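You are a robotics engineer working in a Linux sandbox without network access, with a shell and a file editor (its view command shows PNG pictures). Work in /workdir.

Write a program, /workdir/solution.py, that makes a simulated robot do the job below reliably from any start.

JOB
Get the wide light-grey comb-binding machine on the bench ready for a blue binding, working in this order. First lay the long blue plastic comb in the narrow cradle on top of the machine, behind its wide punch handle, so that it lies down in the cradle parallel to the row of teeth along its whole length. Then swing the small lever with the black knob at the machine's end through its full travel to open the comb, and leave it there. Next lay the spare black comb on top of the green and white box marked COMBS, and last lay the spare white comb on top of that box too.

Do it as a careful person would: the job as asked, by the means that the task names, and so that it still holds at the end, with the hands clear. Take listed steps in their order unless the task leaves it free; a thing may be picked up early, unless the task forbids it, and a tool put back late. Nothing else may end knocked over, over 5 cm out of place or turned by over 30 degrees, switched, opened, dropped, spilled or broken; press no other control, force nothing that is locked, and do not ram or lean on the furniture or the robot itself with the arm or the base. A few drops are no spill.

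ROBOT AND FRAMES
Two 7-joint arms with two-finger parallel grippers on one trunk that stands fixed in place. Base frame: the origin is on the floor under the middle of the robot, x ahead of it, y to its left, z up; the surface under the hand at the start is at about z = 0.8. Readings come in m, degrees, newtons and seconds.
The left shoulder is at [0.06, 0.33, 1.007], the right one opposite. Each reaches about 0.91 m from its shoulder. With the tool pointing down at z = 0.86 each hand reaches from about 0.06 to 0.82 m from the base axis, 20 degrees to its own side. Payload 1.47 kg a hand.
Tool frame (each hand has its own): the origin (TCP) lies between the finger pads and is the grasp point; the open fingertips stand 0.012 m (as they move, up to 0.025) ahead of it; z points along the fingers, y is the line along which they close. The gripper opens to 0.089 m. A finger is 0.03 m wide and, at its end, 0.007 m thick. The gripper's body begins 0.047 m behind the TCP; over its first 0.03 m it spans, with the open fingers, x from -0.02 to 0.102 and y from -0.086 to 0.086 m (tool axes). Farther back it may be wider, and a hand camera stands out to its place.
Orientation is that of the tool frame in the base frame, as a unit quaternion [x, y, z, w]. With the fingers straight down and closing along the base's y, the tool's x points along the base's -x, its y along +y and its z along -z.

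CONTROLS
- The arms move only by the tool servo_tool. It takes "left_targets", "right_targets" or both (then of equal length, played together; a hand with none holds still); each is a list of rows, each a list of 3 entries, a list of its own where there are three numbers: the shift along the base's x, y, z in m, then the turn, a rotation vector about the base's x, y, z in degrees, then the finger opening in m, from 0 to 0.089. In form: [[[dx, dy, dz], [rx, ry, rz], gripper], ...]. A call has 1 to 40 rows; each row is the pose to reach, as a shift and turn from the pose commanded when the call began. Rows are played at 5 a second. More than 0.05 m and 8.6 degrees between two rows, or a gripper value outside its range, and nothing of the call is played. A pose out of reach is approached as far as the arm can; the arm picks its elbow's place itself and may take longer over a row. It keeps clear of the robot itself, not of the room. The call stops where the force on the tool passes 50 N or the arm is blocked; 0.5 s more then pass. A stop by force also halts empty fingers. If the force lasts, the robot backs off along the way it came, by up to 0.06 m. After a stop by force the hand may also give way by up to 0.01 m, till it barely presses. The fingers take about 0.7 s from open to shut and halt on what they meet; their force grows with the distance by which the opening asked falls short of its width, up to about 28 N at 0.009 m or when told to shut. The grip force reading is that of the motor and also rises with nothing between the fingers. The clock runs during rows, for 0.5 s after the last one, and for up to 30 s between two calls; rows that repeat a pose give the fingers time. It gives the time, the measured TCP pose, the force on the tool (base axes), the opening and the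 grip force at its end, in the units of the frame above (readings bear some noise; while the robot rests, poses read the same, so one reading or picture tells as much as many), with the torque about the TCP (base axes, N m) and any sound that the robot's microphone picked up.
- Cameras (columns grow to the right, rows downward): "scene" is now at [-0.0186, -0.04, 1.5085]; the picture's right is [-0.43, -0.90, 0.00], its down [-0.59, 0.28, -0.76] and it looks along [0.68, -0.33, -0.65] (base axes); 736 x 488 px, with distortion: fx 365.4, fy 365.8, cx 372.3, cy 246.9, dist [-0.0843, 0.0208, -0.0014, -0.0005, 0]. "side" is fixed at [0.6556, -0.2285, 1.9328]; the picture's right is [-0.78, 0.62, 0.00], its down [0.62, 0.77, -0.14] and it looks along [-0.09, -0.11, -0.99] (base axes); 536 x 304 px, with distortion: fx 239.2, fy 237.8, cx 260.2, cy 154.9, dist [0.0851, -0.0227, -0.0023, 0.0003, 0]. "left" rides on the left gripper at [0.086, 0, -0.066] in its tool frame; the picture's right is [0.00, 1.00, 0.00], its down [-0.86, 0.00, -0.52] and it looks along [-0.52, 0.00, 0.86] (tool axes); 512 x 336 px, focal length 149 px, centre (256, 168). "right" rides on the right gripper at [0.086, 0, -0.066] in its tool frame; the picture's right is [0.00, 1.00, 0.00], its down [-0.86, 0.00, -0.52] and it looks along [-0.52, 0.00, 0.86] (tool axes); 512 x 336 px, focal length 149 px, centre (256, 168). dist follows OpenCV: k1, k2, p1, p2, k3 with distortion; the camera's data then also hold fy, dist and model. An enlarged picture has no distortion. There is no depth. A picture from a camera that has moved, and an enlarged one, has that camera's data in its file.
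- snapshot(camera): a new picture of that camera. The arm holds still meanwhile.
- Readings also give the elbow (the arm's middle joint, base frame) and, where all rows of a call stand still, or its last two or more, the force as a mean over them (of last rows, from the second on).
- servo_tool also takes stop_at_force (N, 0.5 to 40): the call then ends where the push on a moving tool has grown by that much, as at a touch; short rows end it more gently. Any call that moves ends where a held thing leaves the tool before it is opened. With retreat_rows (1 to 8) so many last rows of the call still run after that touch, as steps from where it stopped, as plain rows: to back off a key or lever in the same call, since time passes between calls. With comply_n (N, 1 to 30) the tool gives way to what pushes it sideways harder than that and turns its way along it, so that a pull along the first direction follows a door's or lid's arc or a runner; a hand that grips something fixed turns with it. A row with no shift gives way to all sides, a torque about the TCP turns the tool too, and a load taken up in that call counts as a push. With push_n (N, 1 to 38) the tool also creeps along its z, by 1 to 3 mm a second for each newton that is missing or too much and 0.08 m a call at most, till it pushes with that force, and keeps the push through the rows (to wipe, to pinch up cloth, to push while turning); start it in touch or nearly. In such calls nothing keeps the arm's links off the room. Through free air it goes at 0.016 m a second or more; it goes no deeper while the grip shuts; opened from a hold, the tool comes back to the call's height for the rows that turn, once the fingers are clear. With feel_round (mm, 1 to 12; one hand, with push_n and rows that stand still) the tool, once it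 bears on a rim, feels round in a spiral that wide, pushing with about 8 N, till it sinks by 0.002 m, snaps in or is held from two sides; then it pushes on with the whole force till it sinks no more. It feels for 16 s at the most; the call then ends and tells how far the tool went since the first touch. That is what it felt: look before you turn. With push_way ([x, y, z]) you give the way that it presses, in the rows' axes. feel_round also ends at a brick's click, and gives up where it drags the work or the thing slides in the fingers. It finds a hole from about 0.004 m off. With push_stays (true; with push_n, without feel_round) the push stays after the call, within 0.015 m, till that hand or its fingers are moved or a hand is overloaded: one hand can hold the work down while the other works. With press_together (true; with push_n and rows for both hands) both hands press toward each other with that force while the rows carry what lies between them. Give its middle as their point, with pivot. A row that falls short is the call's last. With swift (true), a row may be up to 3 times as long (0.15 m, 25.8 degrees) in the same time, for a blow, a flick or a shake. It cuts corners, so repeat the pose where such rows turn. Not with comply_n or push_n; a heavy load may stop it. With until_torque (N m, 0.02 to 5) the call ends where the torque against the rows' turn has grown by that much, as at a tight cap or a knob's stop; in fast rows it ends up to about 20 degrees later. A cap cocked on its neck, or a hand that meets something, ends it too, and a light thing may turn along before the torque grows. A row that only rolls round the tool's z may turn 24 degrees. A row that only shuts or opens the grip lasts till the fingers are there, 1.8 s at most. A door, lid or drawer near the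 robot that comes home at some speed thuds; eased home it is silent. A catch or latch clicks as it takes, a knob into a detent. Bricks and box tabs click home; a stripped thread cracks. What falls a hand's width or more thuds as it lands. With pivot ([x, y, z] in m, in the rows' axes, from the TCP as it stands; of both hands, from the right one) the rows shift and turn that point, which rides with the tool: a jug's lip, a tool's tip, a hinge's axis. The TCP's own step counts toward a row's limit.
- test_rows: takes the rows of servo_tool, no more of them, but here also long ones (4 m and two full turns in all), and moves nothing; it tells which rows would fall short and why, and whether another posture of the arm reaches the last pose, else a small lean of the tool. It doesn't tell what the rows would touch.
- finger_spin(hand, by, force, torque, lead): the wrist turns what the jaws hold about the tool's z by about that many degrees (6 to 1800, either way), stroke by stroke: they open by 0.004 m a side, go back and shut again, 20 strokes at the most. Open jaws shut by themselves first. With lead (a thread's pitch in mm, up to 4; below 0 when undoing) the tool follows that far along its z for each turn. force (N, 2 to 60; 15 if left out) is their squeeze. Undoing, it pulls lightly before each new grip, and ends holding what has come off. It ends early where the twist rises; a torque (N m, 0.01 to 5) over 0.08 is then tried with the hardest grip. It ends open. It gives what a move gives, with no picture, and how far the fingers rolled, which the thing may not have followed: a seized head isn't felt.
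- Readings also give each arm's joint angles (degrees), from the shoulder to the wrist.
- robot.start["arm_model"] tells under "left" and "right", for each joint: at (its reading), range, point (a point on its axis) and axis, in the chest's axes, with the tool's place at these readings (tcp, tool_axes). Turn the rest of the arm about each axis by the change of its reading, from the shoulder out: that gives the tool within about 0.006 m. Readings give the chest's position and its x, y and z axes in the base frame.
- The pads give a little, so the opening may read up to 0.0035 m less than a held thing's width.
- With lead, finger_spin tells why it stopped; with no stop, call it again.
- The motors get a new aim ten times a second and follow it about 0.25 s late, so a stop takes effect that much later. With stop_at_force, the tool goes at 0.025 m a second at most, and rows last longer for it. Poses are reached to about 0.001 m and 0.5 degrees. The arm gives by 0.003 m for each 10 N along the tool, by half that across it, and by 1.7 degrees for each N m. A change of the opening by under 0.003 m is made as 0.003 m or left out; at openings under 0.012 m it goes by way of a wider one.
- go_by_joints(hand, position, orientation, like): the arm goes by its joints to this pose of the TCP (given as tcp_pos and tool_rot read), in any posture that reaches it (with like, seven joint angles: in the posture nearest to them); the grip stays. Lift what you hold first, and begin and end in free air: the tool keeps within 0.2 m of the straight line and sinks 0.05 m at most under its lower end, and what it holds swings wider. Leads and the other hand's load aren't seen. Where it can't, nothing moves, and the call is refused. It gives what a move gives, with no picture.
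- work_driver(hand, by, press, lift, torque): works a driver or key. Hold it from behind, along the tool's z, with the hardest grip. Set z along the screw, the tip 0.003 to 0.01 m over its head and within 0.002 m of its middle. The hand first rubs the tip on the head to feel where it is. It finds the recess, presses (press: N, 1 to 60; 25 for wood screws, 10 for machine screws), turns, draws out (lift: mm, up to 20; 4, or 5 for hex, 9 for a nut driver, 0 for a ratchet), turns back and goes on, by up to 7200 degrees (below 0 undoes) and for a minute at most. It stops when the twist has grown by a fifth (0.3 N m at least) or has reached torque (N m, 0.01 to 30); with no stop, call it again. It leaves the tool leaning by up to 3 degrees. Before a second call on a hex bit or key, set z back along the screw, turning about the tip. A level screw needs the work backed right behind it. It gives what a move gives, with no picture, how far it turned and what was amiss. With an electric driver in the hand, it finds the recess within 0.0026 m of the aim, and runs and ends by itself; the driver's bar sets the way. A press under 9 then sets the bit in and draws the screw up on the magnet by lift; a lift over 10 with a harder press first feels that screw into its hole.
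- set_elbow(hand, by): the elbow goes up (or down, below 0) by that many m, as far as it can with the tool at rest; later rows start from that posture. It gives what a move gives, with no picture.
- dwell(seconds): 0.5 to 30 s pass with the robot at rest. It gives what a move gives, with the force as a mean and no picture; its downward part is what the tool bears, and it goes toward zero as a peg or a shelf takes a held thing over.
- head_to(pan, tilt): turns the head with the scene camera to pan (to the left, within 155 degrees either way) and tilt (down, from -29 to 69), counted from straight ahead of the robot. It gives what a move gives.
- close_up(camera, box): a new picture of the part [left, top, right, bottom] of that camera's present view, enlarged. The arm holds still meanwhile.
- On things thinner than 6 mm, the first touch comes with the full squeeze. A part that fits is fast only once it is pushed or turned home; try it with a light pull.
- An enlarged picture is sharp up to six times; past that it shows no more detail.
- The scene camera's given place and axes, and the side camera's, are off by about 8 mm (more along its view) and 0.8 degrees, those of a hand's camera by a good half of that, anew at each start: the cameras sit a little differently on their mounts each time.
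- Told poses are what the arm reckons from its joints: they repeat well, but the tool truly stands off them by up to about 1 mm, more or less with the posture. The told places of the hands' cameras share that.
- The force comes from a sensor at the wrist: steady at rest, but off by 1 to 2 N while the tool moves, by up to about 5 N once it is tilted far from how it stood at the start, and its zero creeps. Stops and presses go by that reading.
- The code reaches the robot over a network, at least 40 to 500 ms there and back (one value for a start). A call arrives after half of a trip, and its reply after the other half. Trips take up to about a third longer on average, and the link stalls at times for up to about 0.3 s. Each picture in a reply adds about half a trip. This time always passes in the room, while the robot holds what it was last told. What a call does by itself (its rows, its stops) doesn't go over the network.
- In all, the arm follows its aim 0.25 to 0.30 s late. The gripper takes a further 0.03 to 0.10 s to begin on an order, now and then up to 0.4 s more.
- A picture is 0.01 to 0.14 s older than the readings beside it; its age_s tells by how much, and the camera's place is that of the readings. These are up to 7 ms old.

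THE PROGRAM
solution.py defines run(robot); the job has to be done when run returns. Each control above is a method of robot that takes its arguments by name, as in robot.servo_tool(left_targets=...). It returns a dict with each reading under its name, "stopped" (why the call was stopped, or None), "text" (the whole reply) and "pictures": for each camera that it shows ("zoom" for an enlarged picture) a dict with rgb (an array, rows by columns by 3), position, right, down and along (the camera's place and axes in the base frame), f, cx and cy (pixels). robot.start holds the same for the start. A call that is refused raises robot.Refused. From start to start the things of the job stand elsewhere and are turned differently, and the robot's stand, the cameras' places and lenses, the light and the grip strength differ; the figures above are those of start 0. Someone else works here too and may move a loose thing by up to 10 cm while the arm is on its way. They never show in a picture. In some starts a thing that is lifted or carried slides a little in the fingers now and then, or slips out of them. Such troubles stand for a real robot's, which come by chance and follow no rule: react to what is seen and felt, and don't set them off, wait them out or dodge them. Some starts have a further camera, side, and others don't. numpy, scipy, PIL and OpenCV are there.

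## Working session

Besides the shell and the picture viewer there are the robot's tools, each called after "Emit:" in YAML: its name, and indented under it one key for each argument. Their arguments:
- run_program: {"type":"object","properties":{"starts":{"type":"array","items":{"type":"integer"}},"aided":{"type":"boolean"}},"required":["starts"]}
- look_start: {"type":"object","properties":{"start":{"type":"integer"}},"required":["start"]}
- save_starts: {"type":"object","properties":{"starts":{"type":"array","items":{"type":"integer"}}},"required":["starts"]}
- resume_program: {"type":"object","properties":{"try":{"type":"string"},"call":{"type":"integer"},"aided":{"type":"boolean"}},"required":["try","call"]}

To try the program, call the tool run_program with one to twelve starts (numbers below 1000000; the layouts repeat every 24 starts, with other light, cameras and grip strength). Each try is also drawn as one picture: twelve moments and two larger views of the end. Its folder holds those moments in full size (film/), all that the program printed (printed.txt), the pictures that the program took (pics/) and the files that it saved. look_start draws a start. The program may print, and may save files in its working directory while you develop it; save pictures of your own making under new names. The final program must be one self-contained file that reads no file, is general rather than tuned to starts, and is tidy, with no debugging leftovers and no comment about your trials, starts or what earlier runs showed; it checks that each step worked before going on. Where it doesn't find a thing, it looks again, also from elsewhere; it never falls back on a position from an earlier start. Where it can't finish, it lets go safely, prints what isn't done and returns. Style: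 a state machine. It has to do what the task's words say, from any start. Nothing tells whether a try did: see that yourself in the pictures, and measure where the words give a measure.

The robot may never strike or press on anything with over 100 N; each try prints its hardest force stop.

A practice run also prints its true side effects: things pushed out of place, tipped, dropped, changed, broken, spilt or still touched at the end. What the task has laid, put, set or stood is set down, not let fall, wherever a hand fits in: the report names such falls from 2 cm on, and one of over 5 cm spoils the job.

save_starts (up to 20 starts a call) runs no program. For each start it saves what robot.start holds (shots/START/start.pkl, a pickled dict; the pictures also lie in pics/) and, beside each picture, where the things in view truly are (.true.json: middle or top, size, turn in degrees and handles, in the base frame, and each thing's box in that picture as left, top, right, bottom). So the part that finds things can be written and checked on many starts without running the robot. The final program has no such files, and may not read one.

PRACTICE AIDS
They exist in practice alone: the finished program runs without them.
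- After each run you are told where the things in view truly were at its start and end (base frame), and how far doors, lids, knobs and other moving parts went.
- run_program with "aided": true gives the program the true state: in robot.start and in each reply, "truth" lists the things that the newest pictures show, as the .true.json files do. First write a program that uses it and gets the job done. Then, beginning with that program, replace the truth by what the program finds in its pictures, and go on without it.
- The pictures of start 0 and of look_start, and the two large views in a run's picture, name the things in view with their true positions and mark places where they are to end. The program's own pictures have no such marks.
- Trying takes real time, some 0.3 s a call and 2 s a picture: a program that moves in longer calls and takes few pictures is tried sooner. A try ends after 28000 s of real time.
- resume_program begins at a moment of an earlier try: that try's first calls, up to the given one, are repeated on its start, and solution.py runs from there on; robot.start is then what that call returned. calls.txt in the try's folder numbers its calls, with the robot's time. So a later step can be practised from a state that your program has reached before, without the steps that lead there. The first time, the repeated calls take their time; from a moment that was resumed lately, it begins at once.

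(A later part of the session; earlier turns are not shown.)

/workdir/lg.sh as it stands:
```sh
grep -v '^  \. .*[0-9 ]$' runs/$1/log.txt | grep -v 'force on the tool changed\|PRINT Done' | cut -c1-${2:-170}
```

Emit:
run_program:
  starts: [2,13,18,5,12,20]
  aided: true

```text
start 2: the program ran to its end; ended at 454 s after 234 calls; force stops 0; side effects: none; picture: runs/018_start2/film.png
truly, at the start (base frame, m): binding comb middle [0.28, 0.05, 0.806], turned 90.0 degrees; comb cradle top [0.6, 0.05, 0.875], turned -90.0 degrees; comb opening lever middle [0.59, -0.138, 0.928], turned to 0.0 degrees (shut 0.0, open 70.0); binding comb middle [0.47, 0.29, 0.806], turned 0.0 degrees; comb box middle [0.276, 0.505, 0.83], turned 77.0 degrees; binding comb middle [0.47, 0.33, 0.806], turned 0.0 degrees; comb binder lever middle [0.441, 0.05, 1.011], turned to -0.0 degrees (shut 0.0, open 55.0); comb binder middle [0.485, 0.05, 0.846], turned -90.0 degrees; ink pad middle [0.536, -0.27, 0.808], turned -90.0 degrees
truly, at the end (base frame, m): binding comb middle [0.6, 0.049, 0.881], turned 90.0 degrees; comb cradle top [0.6, 0.05, 0.875], turned -90.0 degrees; comb opening lever middle [0.517, -0.138, 0.877], turned to 70.0 degrees (shut 0.0, open 70.0); binding comb middle [0.299, 0.5, 0.866], turned 77.0 degrees; comb box middle [0.276, 0.505, 0.83], turned 77.0 degrees; binding comb middle [0.255, 0.509, 0.866], turned 76.0 degrees
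truly, parts that move: comb opening lever turns from 0 (shut) to 70 (open) degrees: 0 at the start, 0 to 70 on the way, 70 at the end; comb binder lever turns from 0 (shut) to 55 (open) degrees: -0 at the start, -0 to -0 on the way, -0 at the end; time stamp print bar slides from 0 (shut) to 2 (open) mm: -0 at the start, -0 to -0 on the way, -0 at the end; sharpener crank turns from 0 (shut) to 360 (open) degrees: 0 at the start, 0 to 0 on the way, 0 at the end; check writer lever turns from 0 (shut) to 55 (open) degrees: -0 at the start, -0 to -0 on the way, -0 at the end; bench window right crank turns from 0 (shut) to 1440 (open) degrees: 0 at the start, 0 to 0 on the way, 0 at the end

start 13: the program ran to its end; ended at 494 s after 237 calls; force stops 0; side effects: none; picture: runs/018_start13/film.png
truly, at the start (base frame, m): binding comb middle [0.375, -0.375, 0.806], turned 45.0 degrees; comb cradle top [0.601, -0.601, 0.875], turned -135.0 degrees; comb opening lever middle [0.461, -0.727, 0.928], turned to 0.0 degrees (shut 0.0, open 70.0); binding comb middle [0.679, -0.339, 0.806], turned -45.0 degrees; comb box middle [0.756, -0.068, 0.83], turned -114.0 degrees; binding comb middle [0.707, -0.311, 0.806], turned -45.0 degrees; comb binder lever middle [0.489, -0.488, 1.011], turned to -0.0 degrees (shut 0.0, open 55.0)
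truly, at the end (base frame, m): binding comb middle [0.603, -0.6, 0.881], turned 46.0 degrees; comb cradle top [0.601, -0.601, 0.875], turned -135.0 degrees; comb opening lever middle [0.41, -0.675, 0.877], turned to 70.0 degrees (shut 0.0, open 70.0); binding comb middle [0.776, -0.075, 0.866], turned 66.0 degrees; comb box middle [0.756, -0.068, 0.83], turned -114.0 degrees; binding comb middle [0.737, -0.059, 0.866], turned 66.0 degrees
truly, parts that move: comb opening lever turns from 0 (shut) to 70 (open) degrees: 0 at the start, 0 to 70 on the way, 70 at the end; comb binder lever turns from 0 (shut) to 55 (open) degrees: -0 at the start, -0 to -0 on the way, -0 at the end; check writer lever turns from 0 (shut) to 55 (open) degrees: -0 at the start, -0 to -0 on the way, -0 at the end; time stamp print bar slides from 0 (shut) to 2 (open) mm: -0 at the start, -0 to -0 on the way, -0 at the end; bench window right crank turns from 0 (shut) to 1440 (open) degrees: 0 at the start, 0 to 0 on the way, 0 at the end; sharpener crank turns from 0 (shut) to 360 (open) degrees: 0 at the start, 0 to 0 on the way, 0 at the end
make_room: the black comb is not where it was

start 18: the program ran to its end; ended at 471 s after 215 calls; force stops 0; side effects: none; picture: runs/018_start18/film.png
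truly, at the start (base frame, m): binding comb middle [0.25, -0.58, 0.806], turned 0.0 degrees; comb cradle top [0.25, -0.9, 0.875], turned 180.0 degrees; comb opening lever middle [0.062, -0.89, 0.928], turned to 0.0 degrees (shut 0.0, open 70.0); binding comb middle [0.49, -0.77, 0.806], turned -90.0 degrees; comb box middle [0.713, -0.629, 0.83], turned -153.0 degrees; binding comb middle [0.53, -0.77, 0.806], turned -90.0 degrees; comb binder lever middle [0.25, -0.741, 1.011], turned to -0.0 degrees (shut 0.0, open 55.0)
truly, at the end (base frame, m): binding comb middle [0.249, -0.901, 0.881], turned 0.0 degrees; comb cradle top [0.25, -0.9, 0.875], turned 180.0 degrees; comb opening lever middle [0.062, -0.817, 0.877], turned to 70.0 degrees (shut 0.0, open 70.0); binding comb middle [0.719, -0.651, 0.866], turned 27.0 degrees; comb box middle [0.713, -0.629, 0.83], turned -153.0 degrees; binding comb middle [0.704, -0.611, 0.866], turned -153.0 degrees
truly, parts that move: comb opening lever turns from 0 (shut) to 70 (open) degrees: 0 at the start, 0 to 70 on the way, 70 at the end; comb binder lever turns from 0 (shut) to 55 (open) degrees: -0 at the start, -0 to -0 on the way, -0 at the end; time stamp print bar slides from 0 (shut) to 2 (open) mm: -0 at the start, -0 to -0 on the way, -0 at the end; check writer lever turns from 0 (shut) to 55 (open) degrees: -0 at the start, -0 to -0 on the way, -0 at the end; bench window right crank turns from 0 (shut) to 1440 (open) degrees: 0 at the start, 0 to 0 on the way, 0 at the end; sharpener crank turns from 0 (shut) to 360 (open) degrees: 0 at the start, 0 to 0 on the way, 0 at the end

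start 5: the program ran to its end; ended at 512 s after 285 calls; force stops 0; side effects: none; picture: runs/018_start5/film.png
truly, at the start (base frame, m): binding comb middle [0.23, -0.05, 0.806], turned 90.0 degrees; comb cradle top [0.55, -0.05, 0.875], turned -90.0 degrees; comb opening lever middle [0.54, -0.238, 0.928], turned to 0.0 degrees (shut 0.0, open 70.0); binding comb middle [0.42, 0.19, 0.806], turned 0.0 degrees; comb box middle [0.26, 0.438, 0.83], turned -59.0 degrees; binding comb middle [0.42, 0.23, 0.806], turned 0.0 degrees; comb binder lever middle [0.391, -0.05, 1.011], turned to -0.0 degrees (shut 0.0, open 55.0); comb binder middle [0.435, -0.05, 0.846], turned -90.0 degrees
truly, at the end (base frame, m): binding comb middle [0.55, -0.05, 0.881], turned 90.0 degrees; comb cradle top [0.55, -0.05, 0.875], turned -90.0 degrees; comb opening lever middle [0.467, -0.238, 0.877], turned to 70.0 degrees (shut 0.0, open 70.0); binding comb middle [0.278, 0.446, 0.866], turned -58.0 degrees; comb box middle [0.26, 0.438, 0.83], turned -59.0 degrees; binding comb middle [0.241, 0.424, 0.866], turned -58.0 degrees
truly, parts that move: comb opening lever turns from 0 (shut) to 70 (open) degrees: 0 at the start, 0 to 70 on the way, 70 at the end; comb binder lever turns from 0 (shut) to 55 (open) degrees: -0 at the start, -0 to -0 on the way, -0 at the end; check writer lever turns from 0 (shut) to 55 (open) degrees: -0 at the start, -0 to -0 on the way, -0 at the end; time stamp print bar slides from 0 (shut) to 2 (open) mm: -0 at the start, -0 to -0 on the way, -0 at the end; sharpener crank turns from 0 (shut) to 360 (open) degrees: 0 at the start, 0 to 0 on the way, 0 at the end; bench window right lock lever turns from 0 (shut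) to 140 (open) degrees: -0 at the start, -0 to -0 on the way, -0 at the end; bench window left lock lever turns from 0 (shut) to 140 (open) degrees: -0 at the start, -0 to -0 on the way, -0 at the end; seal embosser lever turns from 0 (shut) to 55 (open) degrees: -0 at the start, -0 to -0 on the way, -0 at the end
carry: the blue comb is not in the fingers
take: the blue comb is not where it was
take: the blue comb is not where it was

start 12: the program ran to its end; ended at 468 s after 226 calls; force stops 0; side effects: none; picture: runs/018_start12/film.png
truly, at the start (base frame, m): binding comb middle [0.33, -0.1, 0.806], turned 90.0 degrees; comb cradle top [0.65, -0.1, 0.875], turned -90.0 degrees; comb opening lever middle [0.64, -0.288, 0.928], turned to 0.0 degrees (shut 0.0, open 70.0); binding comb middle [0.52, 0.14, 0.806], turned 0.0 degrees; comb box middle [0.392, 0.39, 0.83], turned 75.0 degrees; binding comb middle [0.52, 0.18, 0.806], turned 0.0 degrees; comb binder lever middle [0.491, -0.1, 1.011], turned to -0.0 degrees (shut 0.0, open 55.0); comb binder middle [0.535, -0.1, 0.846], turned -90.0 degrees
truly, at the end (base frame, m): binding comb middle [0.65, -0.101, 0.881], turned 90.0 degrees; comb cradle top [0.65, -0.1, 0.875], turned -90.0 degrees; comb opening lever middle [0.567, -0.288, 0.877], turned to 70.0 degrees (shut 0.0, open 70.0); binding comb middle [0.368, 0.388, 0.866], turned 75.0 degrees; comb box middle [0.392, 0.39, 0.83], turned 75.0 degrees; binding comb middle [0.409, 0.383, 0.866], turned 76.0 degrees
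truly, parts that move: comb opening lever turns from 0 (shut) to 70 (open) degrees: 0 at the start, 0 to 70 on the way, 70 at the end; comb binder lever turns from 0 (shut) to 55 (open) degrees: -0 at the start, -0 to -0 on the way, -0 at the end; check writer lever turns from 0 (shut) to 55 (open) degrees: -0 at the start, -0 to -0 on the way, -0 at the end; sharpener crank turns from 0 (shut) to 360 (open) degrees: 0 at the start, 0 to 0 on the way, 0 at the end; time stamp print bar slides from 0 (shut) to 2 (open) mm: -0 at the start, -0 to -0 on the way, -0 at the end; bench window right crank turns from 0 (shut) to 1440 (open) degrees: 0 at the start, 0 to 0 on the way, 0 at the end
carry: the black comb is not in the fingers

start 20: the program ran to its end; ended at 434 s after 107 calls; force stops 0; side effects: comb blue was dropped, not set down; picture: runs/018_start20/film.png
truly, at the start (base frame, m): binding comb middle [0.28, 0.05, 0.806], turned 90.0 degrees; comb cradle top [0.6, 0.05, 0.875], turned -90.0 degrees; comb opening lever middle [0.59, -0.138, 0.928], turned to 0.0 degrees (shut 0.0, open 70.0); binding comb middle [0.47, 0.29, 0.806], turned 0.0 degrees; comb box middle [0.366, 0.535, 0.83], turned -100.0 degrees; binding comb middle [0.47, 0.33, 0.806], turned 0.0 degrees; comb binder lever middle [0.441, 0.05, 1.011], turned to -0.0 degrees (shut 0.0, open 55.0); comb binder middle [0.485, 0.05, 0.846], turned -90.0 degrees; ink pad middle [0.536, -0.27, 0.808], turned -90.0 degrees
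truly, at the end (base frame, m): binding comb middle [0.736, 0.072, 0.806], turned 90.0 degrees; comb cradle top [0.6, 0.05, 0.875], turned -90.0 degrees; comb opening lever middle [0.59, -0.138, 0.928], turned to 0.0 degrees (shut 0.0, open 70.0); binding comb middle [0.47, 0.29, 0.806], turned 0.0 degrees; comb box middle [0.366, 0.535, 0.83], turned -100.0 degrees; binding comb middle [0.47, 0.33, 0.806], turned 0.0 degrees
truly, parts that move: comb opening lever turns from 0 (shut) to 70 (open) degrees: 0 at the start, 0 to 0 on the way, 0 at the end; comb binder lever turns from 0 (shut) to 55 (open) degrees: -0 at the start, -0 to -0 on the way, -0 at the end; time stamp print bar slides from 0 (shut) to 2 (open) mm: -0 at the start, -0 to -0 on the way, -0 at the end; sharpener crank turns from 0 (shut) to 360 (open) degrees: 0 at the start, 0 to 0 on the way, 0 at the end; check writer lever turns from 0 (shut) to 55 (open) degrees: -0 at the start, -0 to -0 on the way, -0 at the end; bench window right lock lever turns from 0 (shut) to 140 (open) degrees: -0 at the start, -0 to -0 on the way, -0 at the end; seal embosser lever turns from 0 (shut) to 55 (open) degrees: -0 at the start, -0 to -0 on the way, -0 at the end; bench window left lock lever turns from 0 (shut) to 140 (open) degrees: -0 at the start, -0 to -0 on the way, -0 at the end
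carry: the blue comb is not in the fingers
make_room: the blue comb cannot be reached
make_room: the blue comb cannot be reached
make_room: the blue comb cannot be reached
make_room: the blue comb cannot be reached
make_room: the blue comb cannot be reached
make_room: the blue comb cannot be reached
make_room: the blue comb cannot be reached
make_room: the blue comb cannot be reached
make_room: the blue comb cannot be reached
make_room: the blue comb cannot be reached
make_room: the blue comb cannot be reached
Not done: laying the blue comb in the cradle
Not done: swinging the lever through its travel
Not done: laying the black comb on the box
Not done: laying the white comb on the box
```

```bash
cd /workdir; python3 sm.py '018_start2,018_start1?,018_start5' | cut -c1-130 | grep -v 'plan_grasp.*None\|END'; sh lg.sh 018_start20 130 | sed -n '/sabotage/,+16p'; ls runs/018_start20/film | head -20
```

```text
== 018_start12 surv meas find BLUE swin loca appr take ! ! reco COMB COMB revi fini
  find_comb #5 ('black', [-3.7, 0.1, 0.0, 2.7, 0.0]) comb[0.47,0.89,0.88,0.56] comb[0.31,0.94,0.81,0.65]
PRINT sabotage drop True
PRINT carry: the black comb is not in the fingers
  track_comb #22 [4.8, -1.1, 0.0, -0.5, 0.0] track[0.41,0.64,0.48,0.24] wave[1.07]
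  track_comb #23 [5.0, -2.3, 0.0, 0.3, 0.0] track[0.2,0.32,0.24,0.3] wave[1.09]
== 018_start13 surv meas find BLUE swin loca ! loca appr make ! reco loca appr make COMB COMB revi fini
PRINT sabotage drag
  track_comb #23 None track[0.18,0.26,0.0,1.85]
PRINT make_room: the black comb is not where it was
== 018_start18 surv meas find loca ! loca appr make BLUE swin COMB COMB revi fini
PRINT sabotage drag
== 018_start2 surv meas find BLUE swin loca ! loca appr make COMB COMB revi fini
  find_comb #5 ('black', [-5.3, 0.8, 0.0, 3.0, 0.0]) comb[0.5,0.89,0.72,0.48]
PRINT sabotage drag
  track_comb #17 [4.9, -1.0, 0.0, -0.8, 0.0] track[0.4,0.56,0.24,0.22] wave[0.58]
  track_comb #21 [5.4, -3.3, 0.0, -0.3, 0.0] track[0.41,0.56,0.48,0.64] wave[0.98]
  track_comb #26 [0.3, 0.7, 0.0, -2.1, 0.0] track[0.28,0.4,0.0,0.48] wave[0.81]
== 018_start5 surv meas find loca appr take ! ! reco loca appr take ! reco loca appr take ! reco BLUE swin COMB COMB revi fini
  find_comb #5 ('black', [-7.0, -2.6, 0.0, 2.8, 0.0]) comb[0.46,0.9,0.72,0.81]
PRINT sabotage drop True
PRINT carry: the blue comb is not in the fingers
  track_comb #12 None track[0.19,0.32,6.91,0.48]
PRINT take: the blue comb is not where it was
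  find_comb #14 ('black', [-6.2, -3.6, 0.0, 2.1, 0.0]) comb[0.38,0.91,0.65,0.68]
  track_comb #16 None track[0.18,0.31,6.91,0.3]
PRINT take: the blue comb is not where it was
  find_comb #18 ('black', [-3.8, -3.1, 0.0, 2.3, 0.0]) comb[0.4,0.91,0.74,0.69]
  track_comb #20 None track[0.2,0.34,6.44,0.42]
PRINT sabotage drop True
PRINT carry: the blue comb is not in the fingers
STATE recover blue 126 
STATE locate blue 132 
   TRUE blue off [ 135.   20. -119.] tilt 180
  find_comb #8 ('blue', [-4.0, 2.1, 0.0, 0.0, 0.0]) comb[0.69,0.92,0.84,0.0] comb[0.35,0.59,0.46,0.0] comb[0.46,0.69,0.76,0.0]
   TRUE blue off [0. 0. 0.] tilt 180
  find_comb #9 ('blue', [-1.6, 1.8, 0.0, -0.1, 0.0]) comb[0.72,0.95,0.88,0.0] comb[0.26,0.91,0.47,0.0] comb[0.26,0.78,0.55,0.0] co
STATE approach blue 147 
  plan_grasp #9 None 
STATE make_room blue 147 
  plan_grasp #9 None 
  plan_grasp #9 None 
  plan_grasp #9 None 
  plan_grasp #9 None 
  plan_grasp #9 None 
  plan_grasp #9 None 
00_0s.png
01_34s.png
02_48s.png
03_77s.png
04_94s.png
05_114s.png
06_128s.png
07_169s.png
08_252s.png
09_328s.png
10_377s.png
11_434s.png
```

```bash
cd /workdir; ls; wc -l src/*.py; cat mk_dev.sh; cat src/dev_wrap.py
```

```text
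ba.py
base.py
cand.py
caps.txt
dv.py
ed.py
joint.py
k0.py
kin.py
lay.py
lg.sh
looks.py
meas.py
mk_aided.sh
mk_dev.sh
mont.py
mount2.pkl
mounts.pkl
ov.py
par.sh
pics
rect.py
rp.py
runs
shots
sm.py
solution.py
src
src_aided
start0
stat1.py
stat2.py
strips.py
sv.py
t_bin2.py
t_bin3.py
t_bind.py
t_box.py
t_cal.py
t_cam.py
t_comb.py
t_dark.py
t_lev.py
t_look.py
t_mc.py
t_near.py
t_start.py
t_start2.py
t_v.py
tab.py
tplan.py
v
  276 src/a_core.py
  302 src/b_plan.py
  100 src/c_rig.py
  392 src/d_find.py
  122 src/d_see.py
   62 src/dev_truth.py
   21 src/dev_util.py
  128 src/dev_wrap.py
  455 src/e_job.py
   44 src/exp1.py
   23 src/exp2.py
 1925 total
cat src/a_core.py src/b_plan.py src/c_rig.py src/d_see.py src/d_find.py src/e_job.py src/dev_wrap.py > solution.py
for x in "$@"; do echo "$x" >> solution.py; done
python3 -c "import solution"


# ======== development wrapper (never in the final file)
import pickle, time, functools, os
from scipy.optimize import linear_sum_assignment
DBG = []
_print = print
def log(*a):
    with open('log.txt', 'a') as f: _print(*a, file=f)
def print(*a):
    log('PRINT', *a)
    if not str(a[0]).startswith('Done'): _print(str(' '.join(map(str, a)))[:110])
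np.set_printoptions(precision=3, suppress=True, linewidth=160)
TRUE = {}; LOOKS = []; JOB = []
def absorb(truth):
    if not truth or not JOB: return
    T = TRUE; combs = []; j = JOB[0]
    for t in truth:
        if t['name'] == 'comb cradle': T['binder'] = level_pose([*t['top'][:2], 0.8], np.radians(t['yaw'] + 90))
        elif t['name'] == 'comb box': T['box'] = level_pose(t['centre'], np.radians(t['yaw']))
        elif t['name'] == 'comb opening lever': T['lever'] = np.radians(t['now'])
        if t['name'] == 'binding comb' and not any(c['centre'] == t['centre'] for c in combs): combs.append(t)
    if 'binder' not in T: return
    if 'blue' not in T:
        B = T['binder']
        T.update(blue=B @ lying_pose([-0.32, 0, 0.006], Y), black=B @ lying_pose([-0.13, 0.24, 0.006], X), white=B @ lying_pose([-0.13, 0.28, 0.006], X))
    cols = ['blue', 'black', 'white']
    if j.held is not None: T[j.step] = j.rig.tool(j.hand) @ j.held
    pred = [T[c][:3, 3] for c in cols]
    if combs:
        C = np.array([[np.linalg.norm(p - t['centre']) ** 0.5 for t in combs] for p in pred])
        for i, k in zip(*linear_sum_assignment(C)):
            t = combs[k]; y = np.radians(t['yaw'])
            if np.linalg.norm(pred[i] - t['centre']) > 0.0025 or t['tilt'] > 1: log('   TRUE', cols[i], 'off', np.round((t['centre'] - pred[i]) * 1000), 'tilt', t['tilt'])
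            T[cols[i]] = lying_pose(t['centre'], [np.cos(y), np.sin(y), 0])
def perr(f, name):
    if f is None: return None
    if name not in TRUE: return f[:3, 3]
    t = TRUE[name]; f = facing(f, t)
    return np.r_[local(t, f[:3, 3]) * 1000, np.degrees(np.arcsin(f[:3, 0] @ t[:3, 1])), np.degrees(np.arcsin(f[2, 0]))].round(1).tolist()
def dbg():
    s = ' '.join(d[0] + str([round(float(v), 2) for v in d[1:]]).replace(' ', '') for d in DBG if d[0] not in ('comb', 'box') or d[1] > (0.25 if d[0] == 'comb' else 0.5)); DBG.clear(); return s
_call = Rig.call
def _logged(self, control, **a):
    try:
        s = _call(self, control, **a)
    except self.robot.Refused as e:
        log('REFUSED', control, e, self.posture(a['hand']) * 57.3 if 'hand' in a else '', np.round(a.get('like', 0))); raise
    h = a.get('hand') or next((k[:-8] for k in a if k.endswith('_targets')), None)
    if h:
        r = self.readings
        extra = [l for l in r['text'].split('\n') if 'leant' in l or 'sound' in l or 'heard' in l or 'microphone' in l]
        dq = np.abs(np.array(a['like']) - r[h + '_joint angles']).max().round(1) if 'like' in a else ''
        log('  .', r['t'], control[:5], h[0], r[h + '_tcp_pos'], 'F', r[h + '_contact_force'], 'w', r[h + '_grip_width'], dq, (s or '')[:130], *extra)
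    return s
Rig.call = _logged
class Tap:
    def __init__(self, robot): self._r = robot
    def __getattr__(self, n):
        v = getattr(self._r, n)
        if n in ('close_up', 'snapshot'):
            def f(**a):
                r = v(**a); absorb(r.get('truth')); j = JOB[0]
                LOOKS.append(dict(hand=a['camera'], state=STATE[0], step=j.step, held=j.held, pic=list(r['pictures'].values())[0], true=dict(TRUE), bench=copy.deepcopy(vars(j.bench)), mounts=dict(j.eyes.mounts),
                                  readings={k: x for k, x in j.rig.readings.items() if k not in ('pictures', 'truth', 'text')}))
                return r
            return f
        return v
STATE = ['']
def wrap_state(name):
    f = getattr(Job, name)
    @functools.wraps(f)
    def g(self, *a):
        STATE[0] = name; log('STATE', name, self.step, round(self.rig.readings['t']), dbg()); return f(self, *a)
    setattr(Job, name, g)
for n in 'survey look_around measure_binder find_things locate locate_box approach make_room take carry aim lay put_back swing_lever recover review give_up finish'.split(): wrap_state(n)
def wrap(name, say):
    f = globals()[name]
    def g(*a):
        r = f(*a); log(' ', name, '#%d' % (len(LOOKS) - 1), say(r, *a), dbg()); return r
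    globals()[name] = g
for n in ('spot_binder', 'find_binder', 'track_binder'): wrap(n, lambda r, *a: perr(r, 'binder'))
wrap('find_box', lambda r, *a: perr(r, 'box'))
_fc = field_contrast
def field_contrast(v, b):
    r = _fc(v, b)
    if STATE[0] == 'lay': log('  contrast', round(float(r), 2))
    return r
wrap('find_lever', lambda r, *a: (r and float(round(np.degrees(r), 1)), round(np.degrees(TRUE.get('lever', -1)))))
NAME = {id(v): k for k, v in SHADES.items()}
wrap('find_comb', lambda r, *a: (NAME[id(a[1])], perr(r, NAME[id(a[1])])))
wrap('track_comb', lambda r, *a: perr(r, JOB[0].step))
for n in ('plan_grasp', 'plan_drag'): wrap(n, lambda r, *a: r and (r.hand, round(float(r.cost), 2), round(float(r.grip[0, 3]), 2), np.degrees(np.arcsin(r.grip[:2, 2])).round().tolist()))
_feel = Rig.feel
def feel(self, *a, **k):
    r = _feel(self, *a, **k); log('  feel', r and round(r * 1000, 1)); return r
Rig.feel = feel
def run(robot):
    if DROP_SIDE: robot.start['pictures'].pop('side', None)
    job = Job(Tap(robot)); JOB.append(job); absorb(robot.start.get('truth')); t0 = time.process_time()
    try:
        job.work()
    finally:
        pickle.dump(dict(log=LOOKS, start=robot.start), open('looks.pkl', 'wb'))
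        log('END', round(job.rig.readings['t']), 'cpu', round(time.process_time() - t0))
DROP_SIDE = False
SAB = {}
_approach, _carry = Job.approach, Job.carry
def scenario(self, kind):
    s = SAB.get(self.rig.robot.start['head pan, tilt'][0])
    return SAB.pop(self.rig.robot.start['head pan, tilt'][0]) if s and s[0] == kind and s[1] == self.step else None
def approach(self):
    s = scenario(self, 'drag')
    if not s: return _approach(self)
    shift = self.bench.binder[:3, :3] @ [*s[2], 0]; log('PRINT sabotage drag')
    self.grasp = plan_drag(self.rig.arms, self.bench.loose[self.step], shift, self.bench.obstacles([self.step]), self.hand_costs())
    if self.grasp is not None: self.drag(shift)
    return self.locate
def carry(self):
    s = scenario(self, 'drop')
    if not s: return _carry(self)
    target = (self.bench.binder if s[2] == 'binder' else self.bench.loose['box']) @ level_pose(s[3], np.radians(s[4]))
    laying = plan_laying(self.rig.arms[self.hand], self.held, [(0.0, target)], self.obstacles()); log('PRINT sabotage drop', laying is not None)
    if laying is None: return _carry(self)
    self.go(laying.posture); self.rig.slide(self.hand, laying.tool); self.rig.grip(self.hand, 0.022); self.rig.rest(); self.rig.grip(self.hand, 0)
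    TRUE[self.step] = target
    self.check_hold()
Job.approach, Job.carry = approach, carry
```

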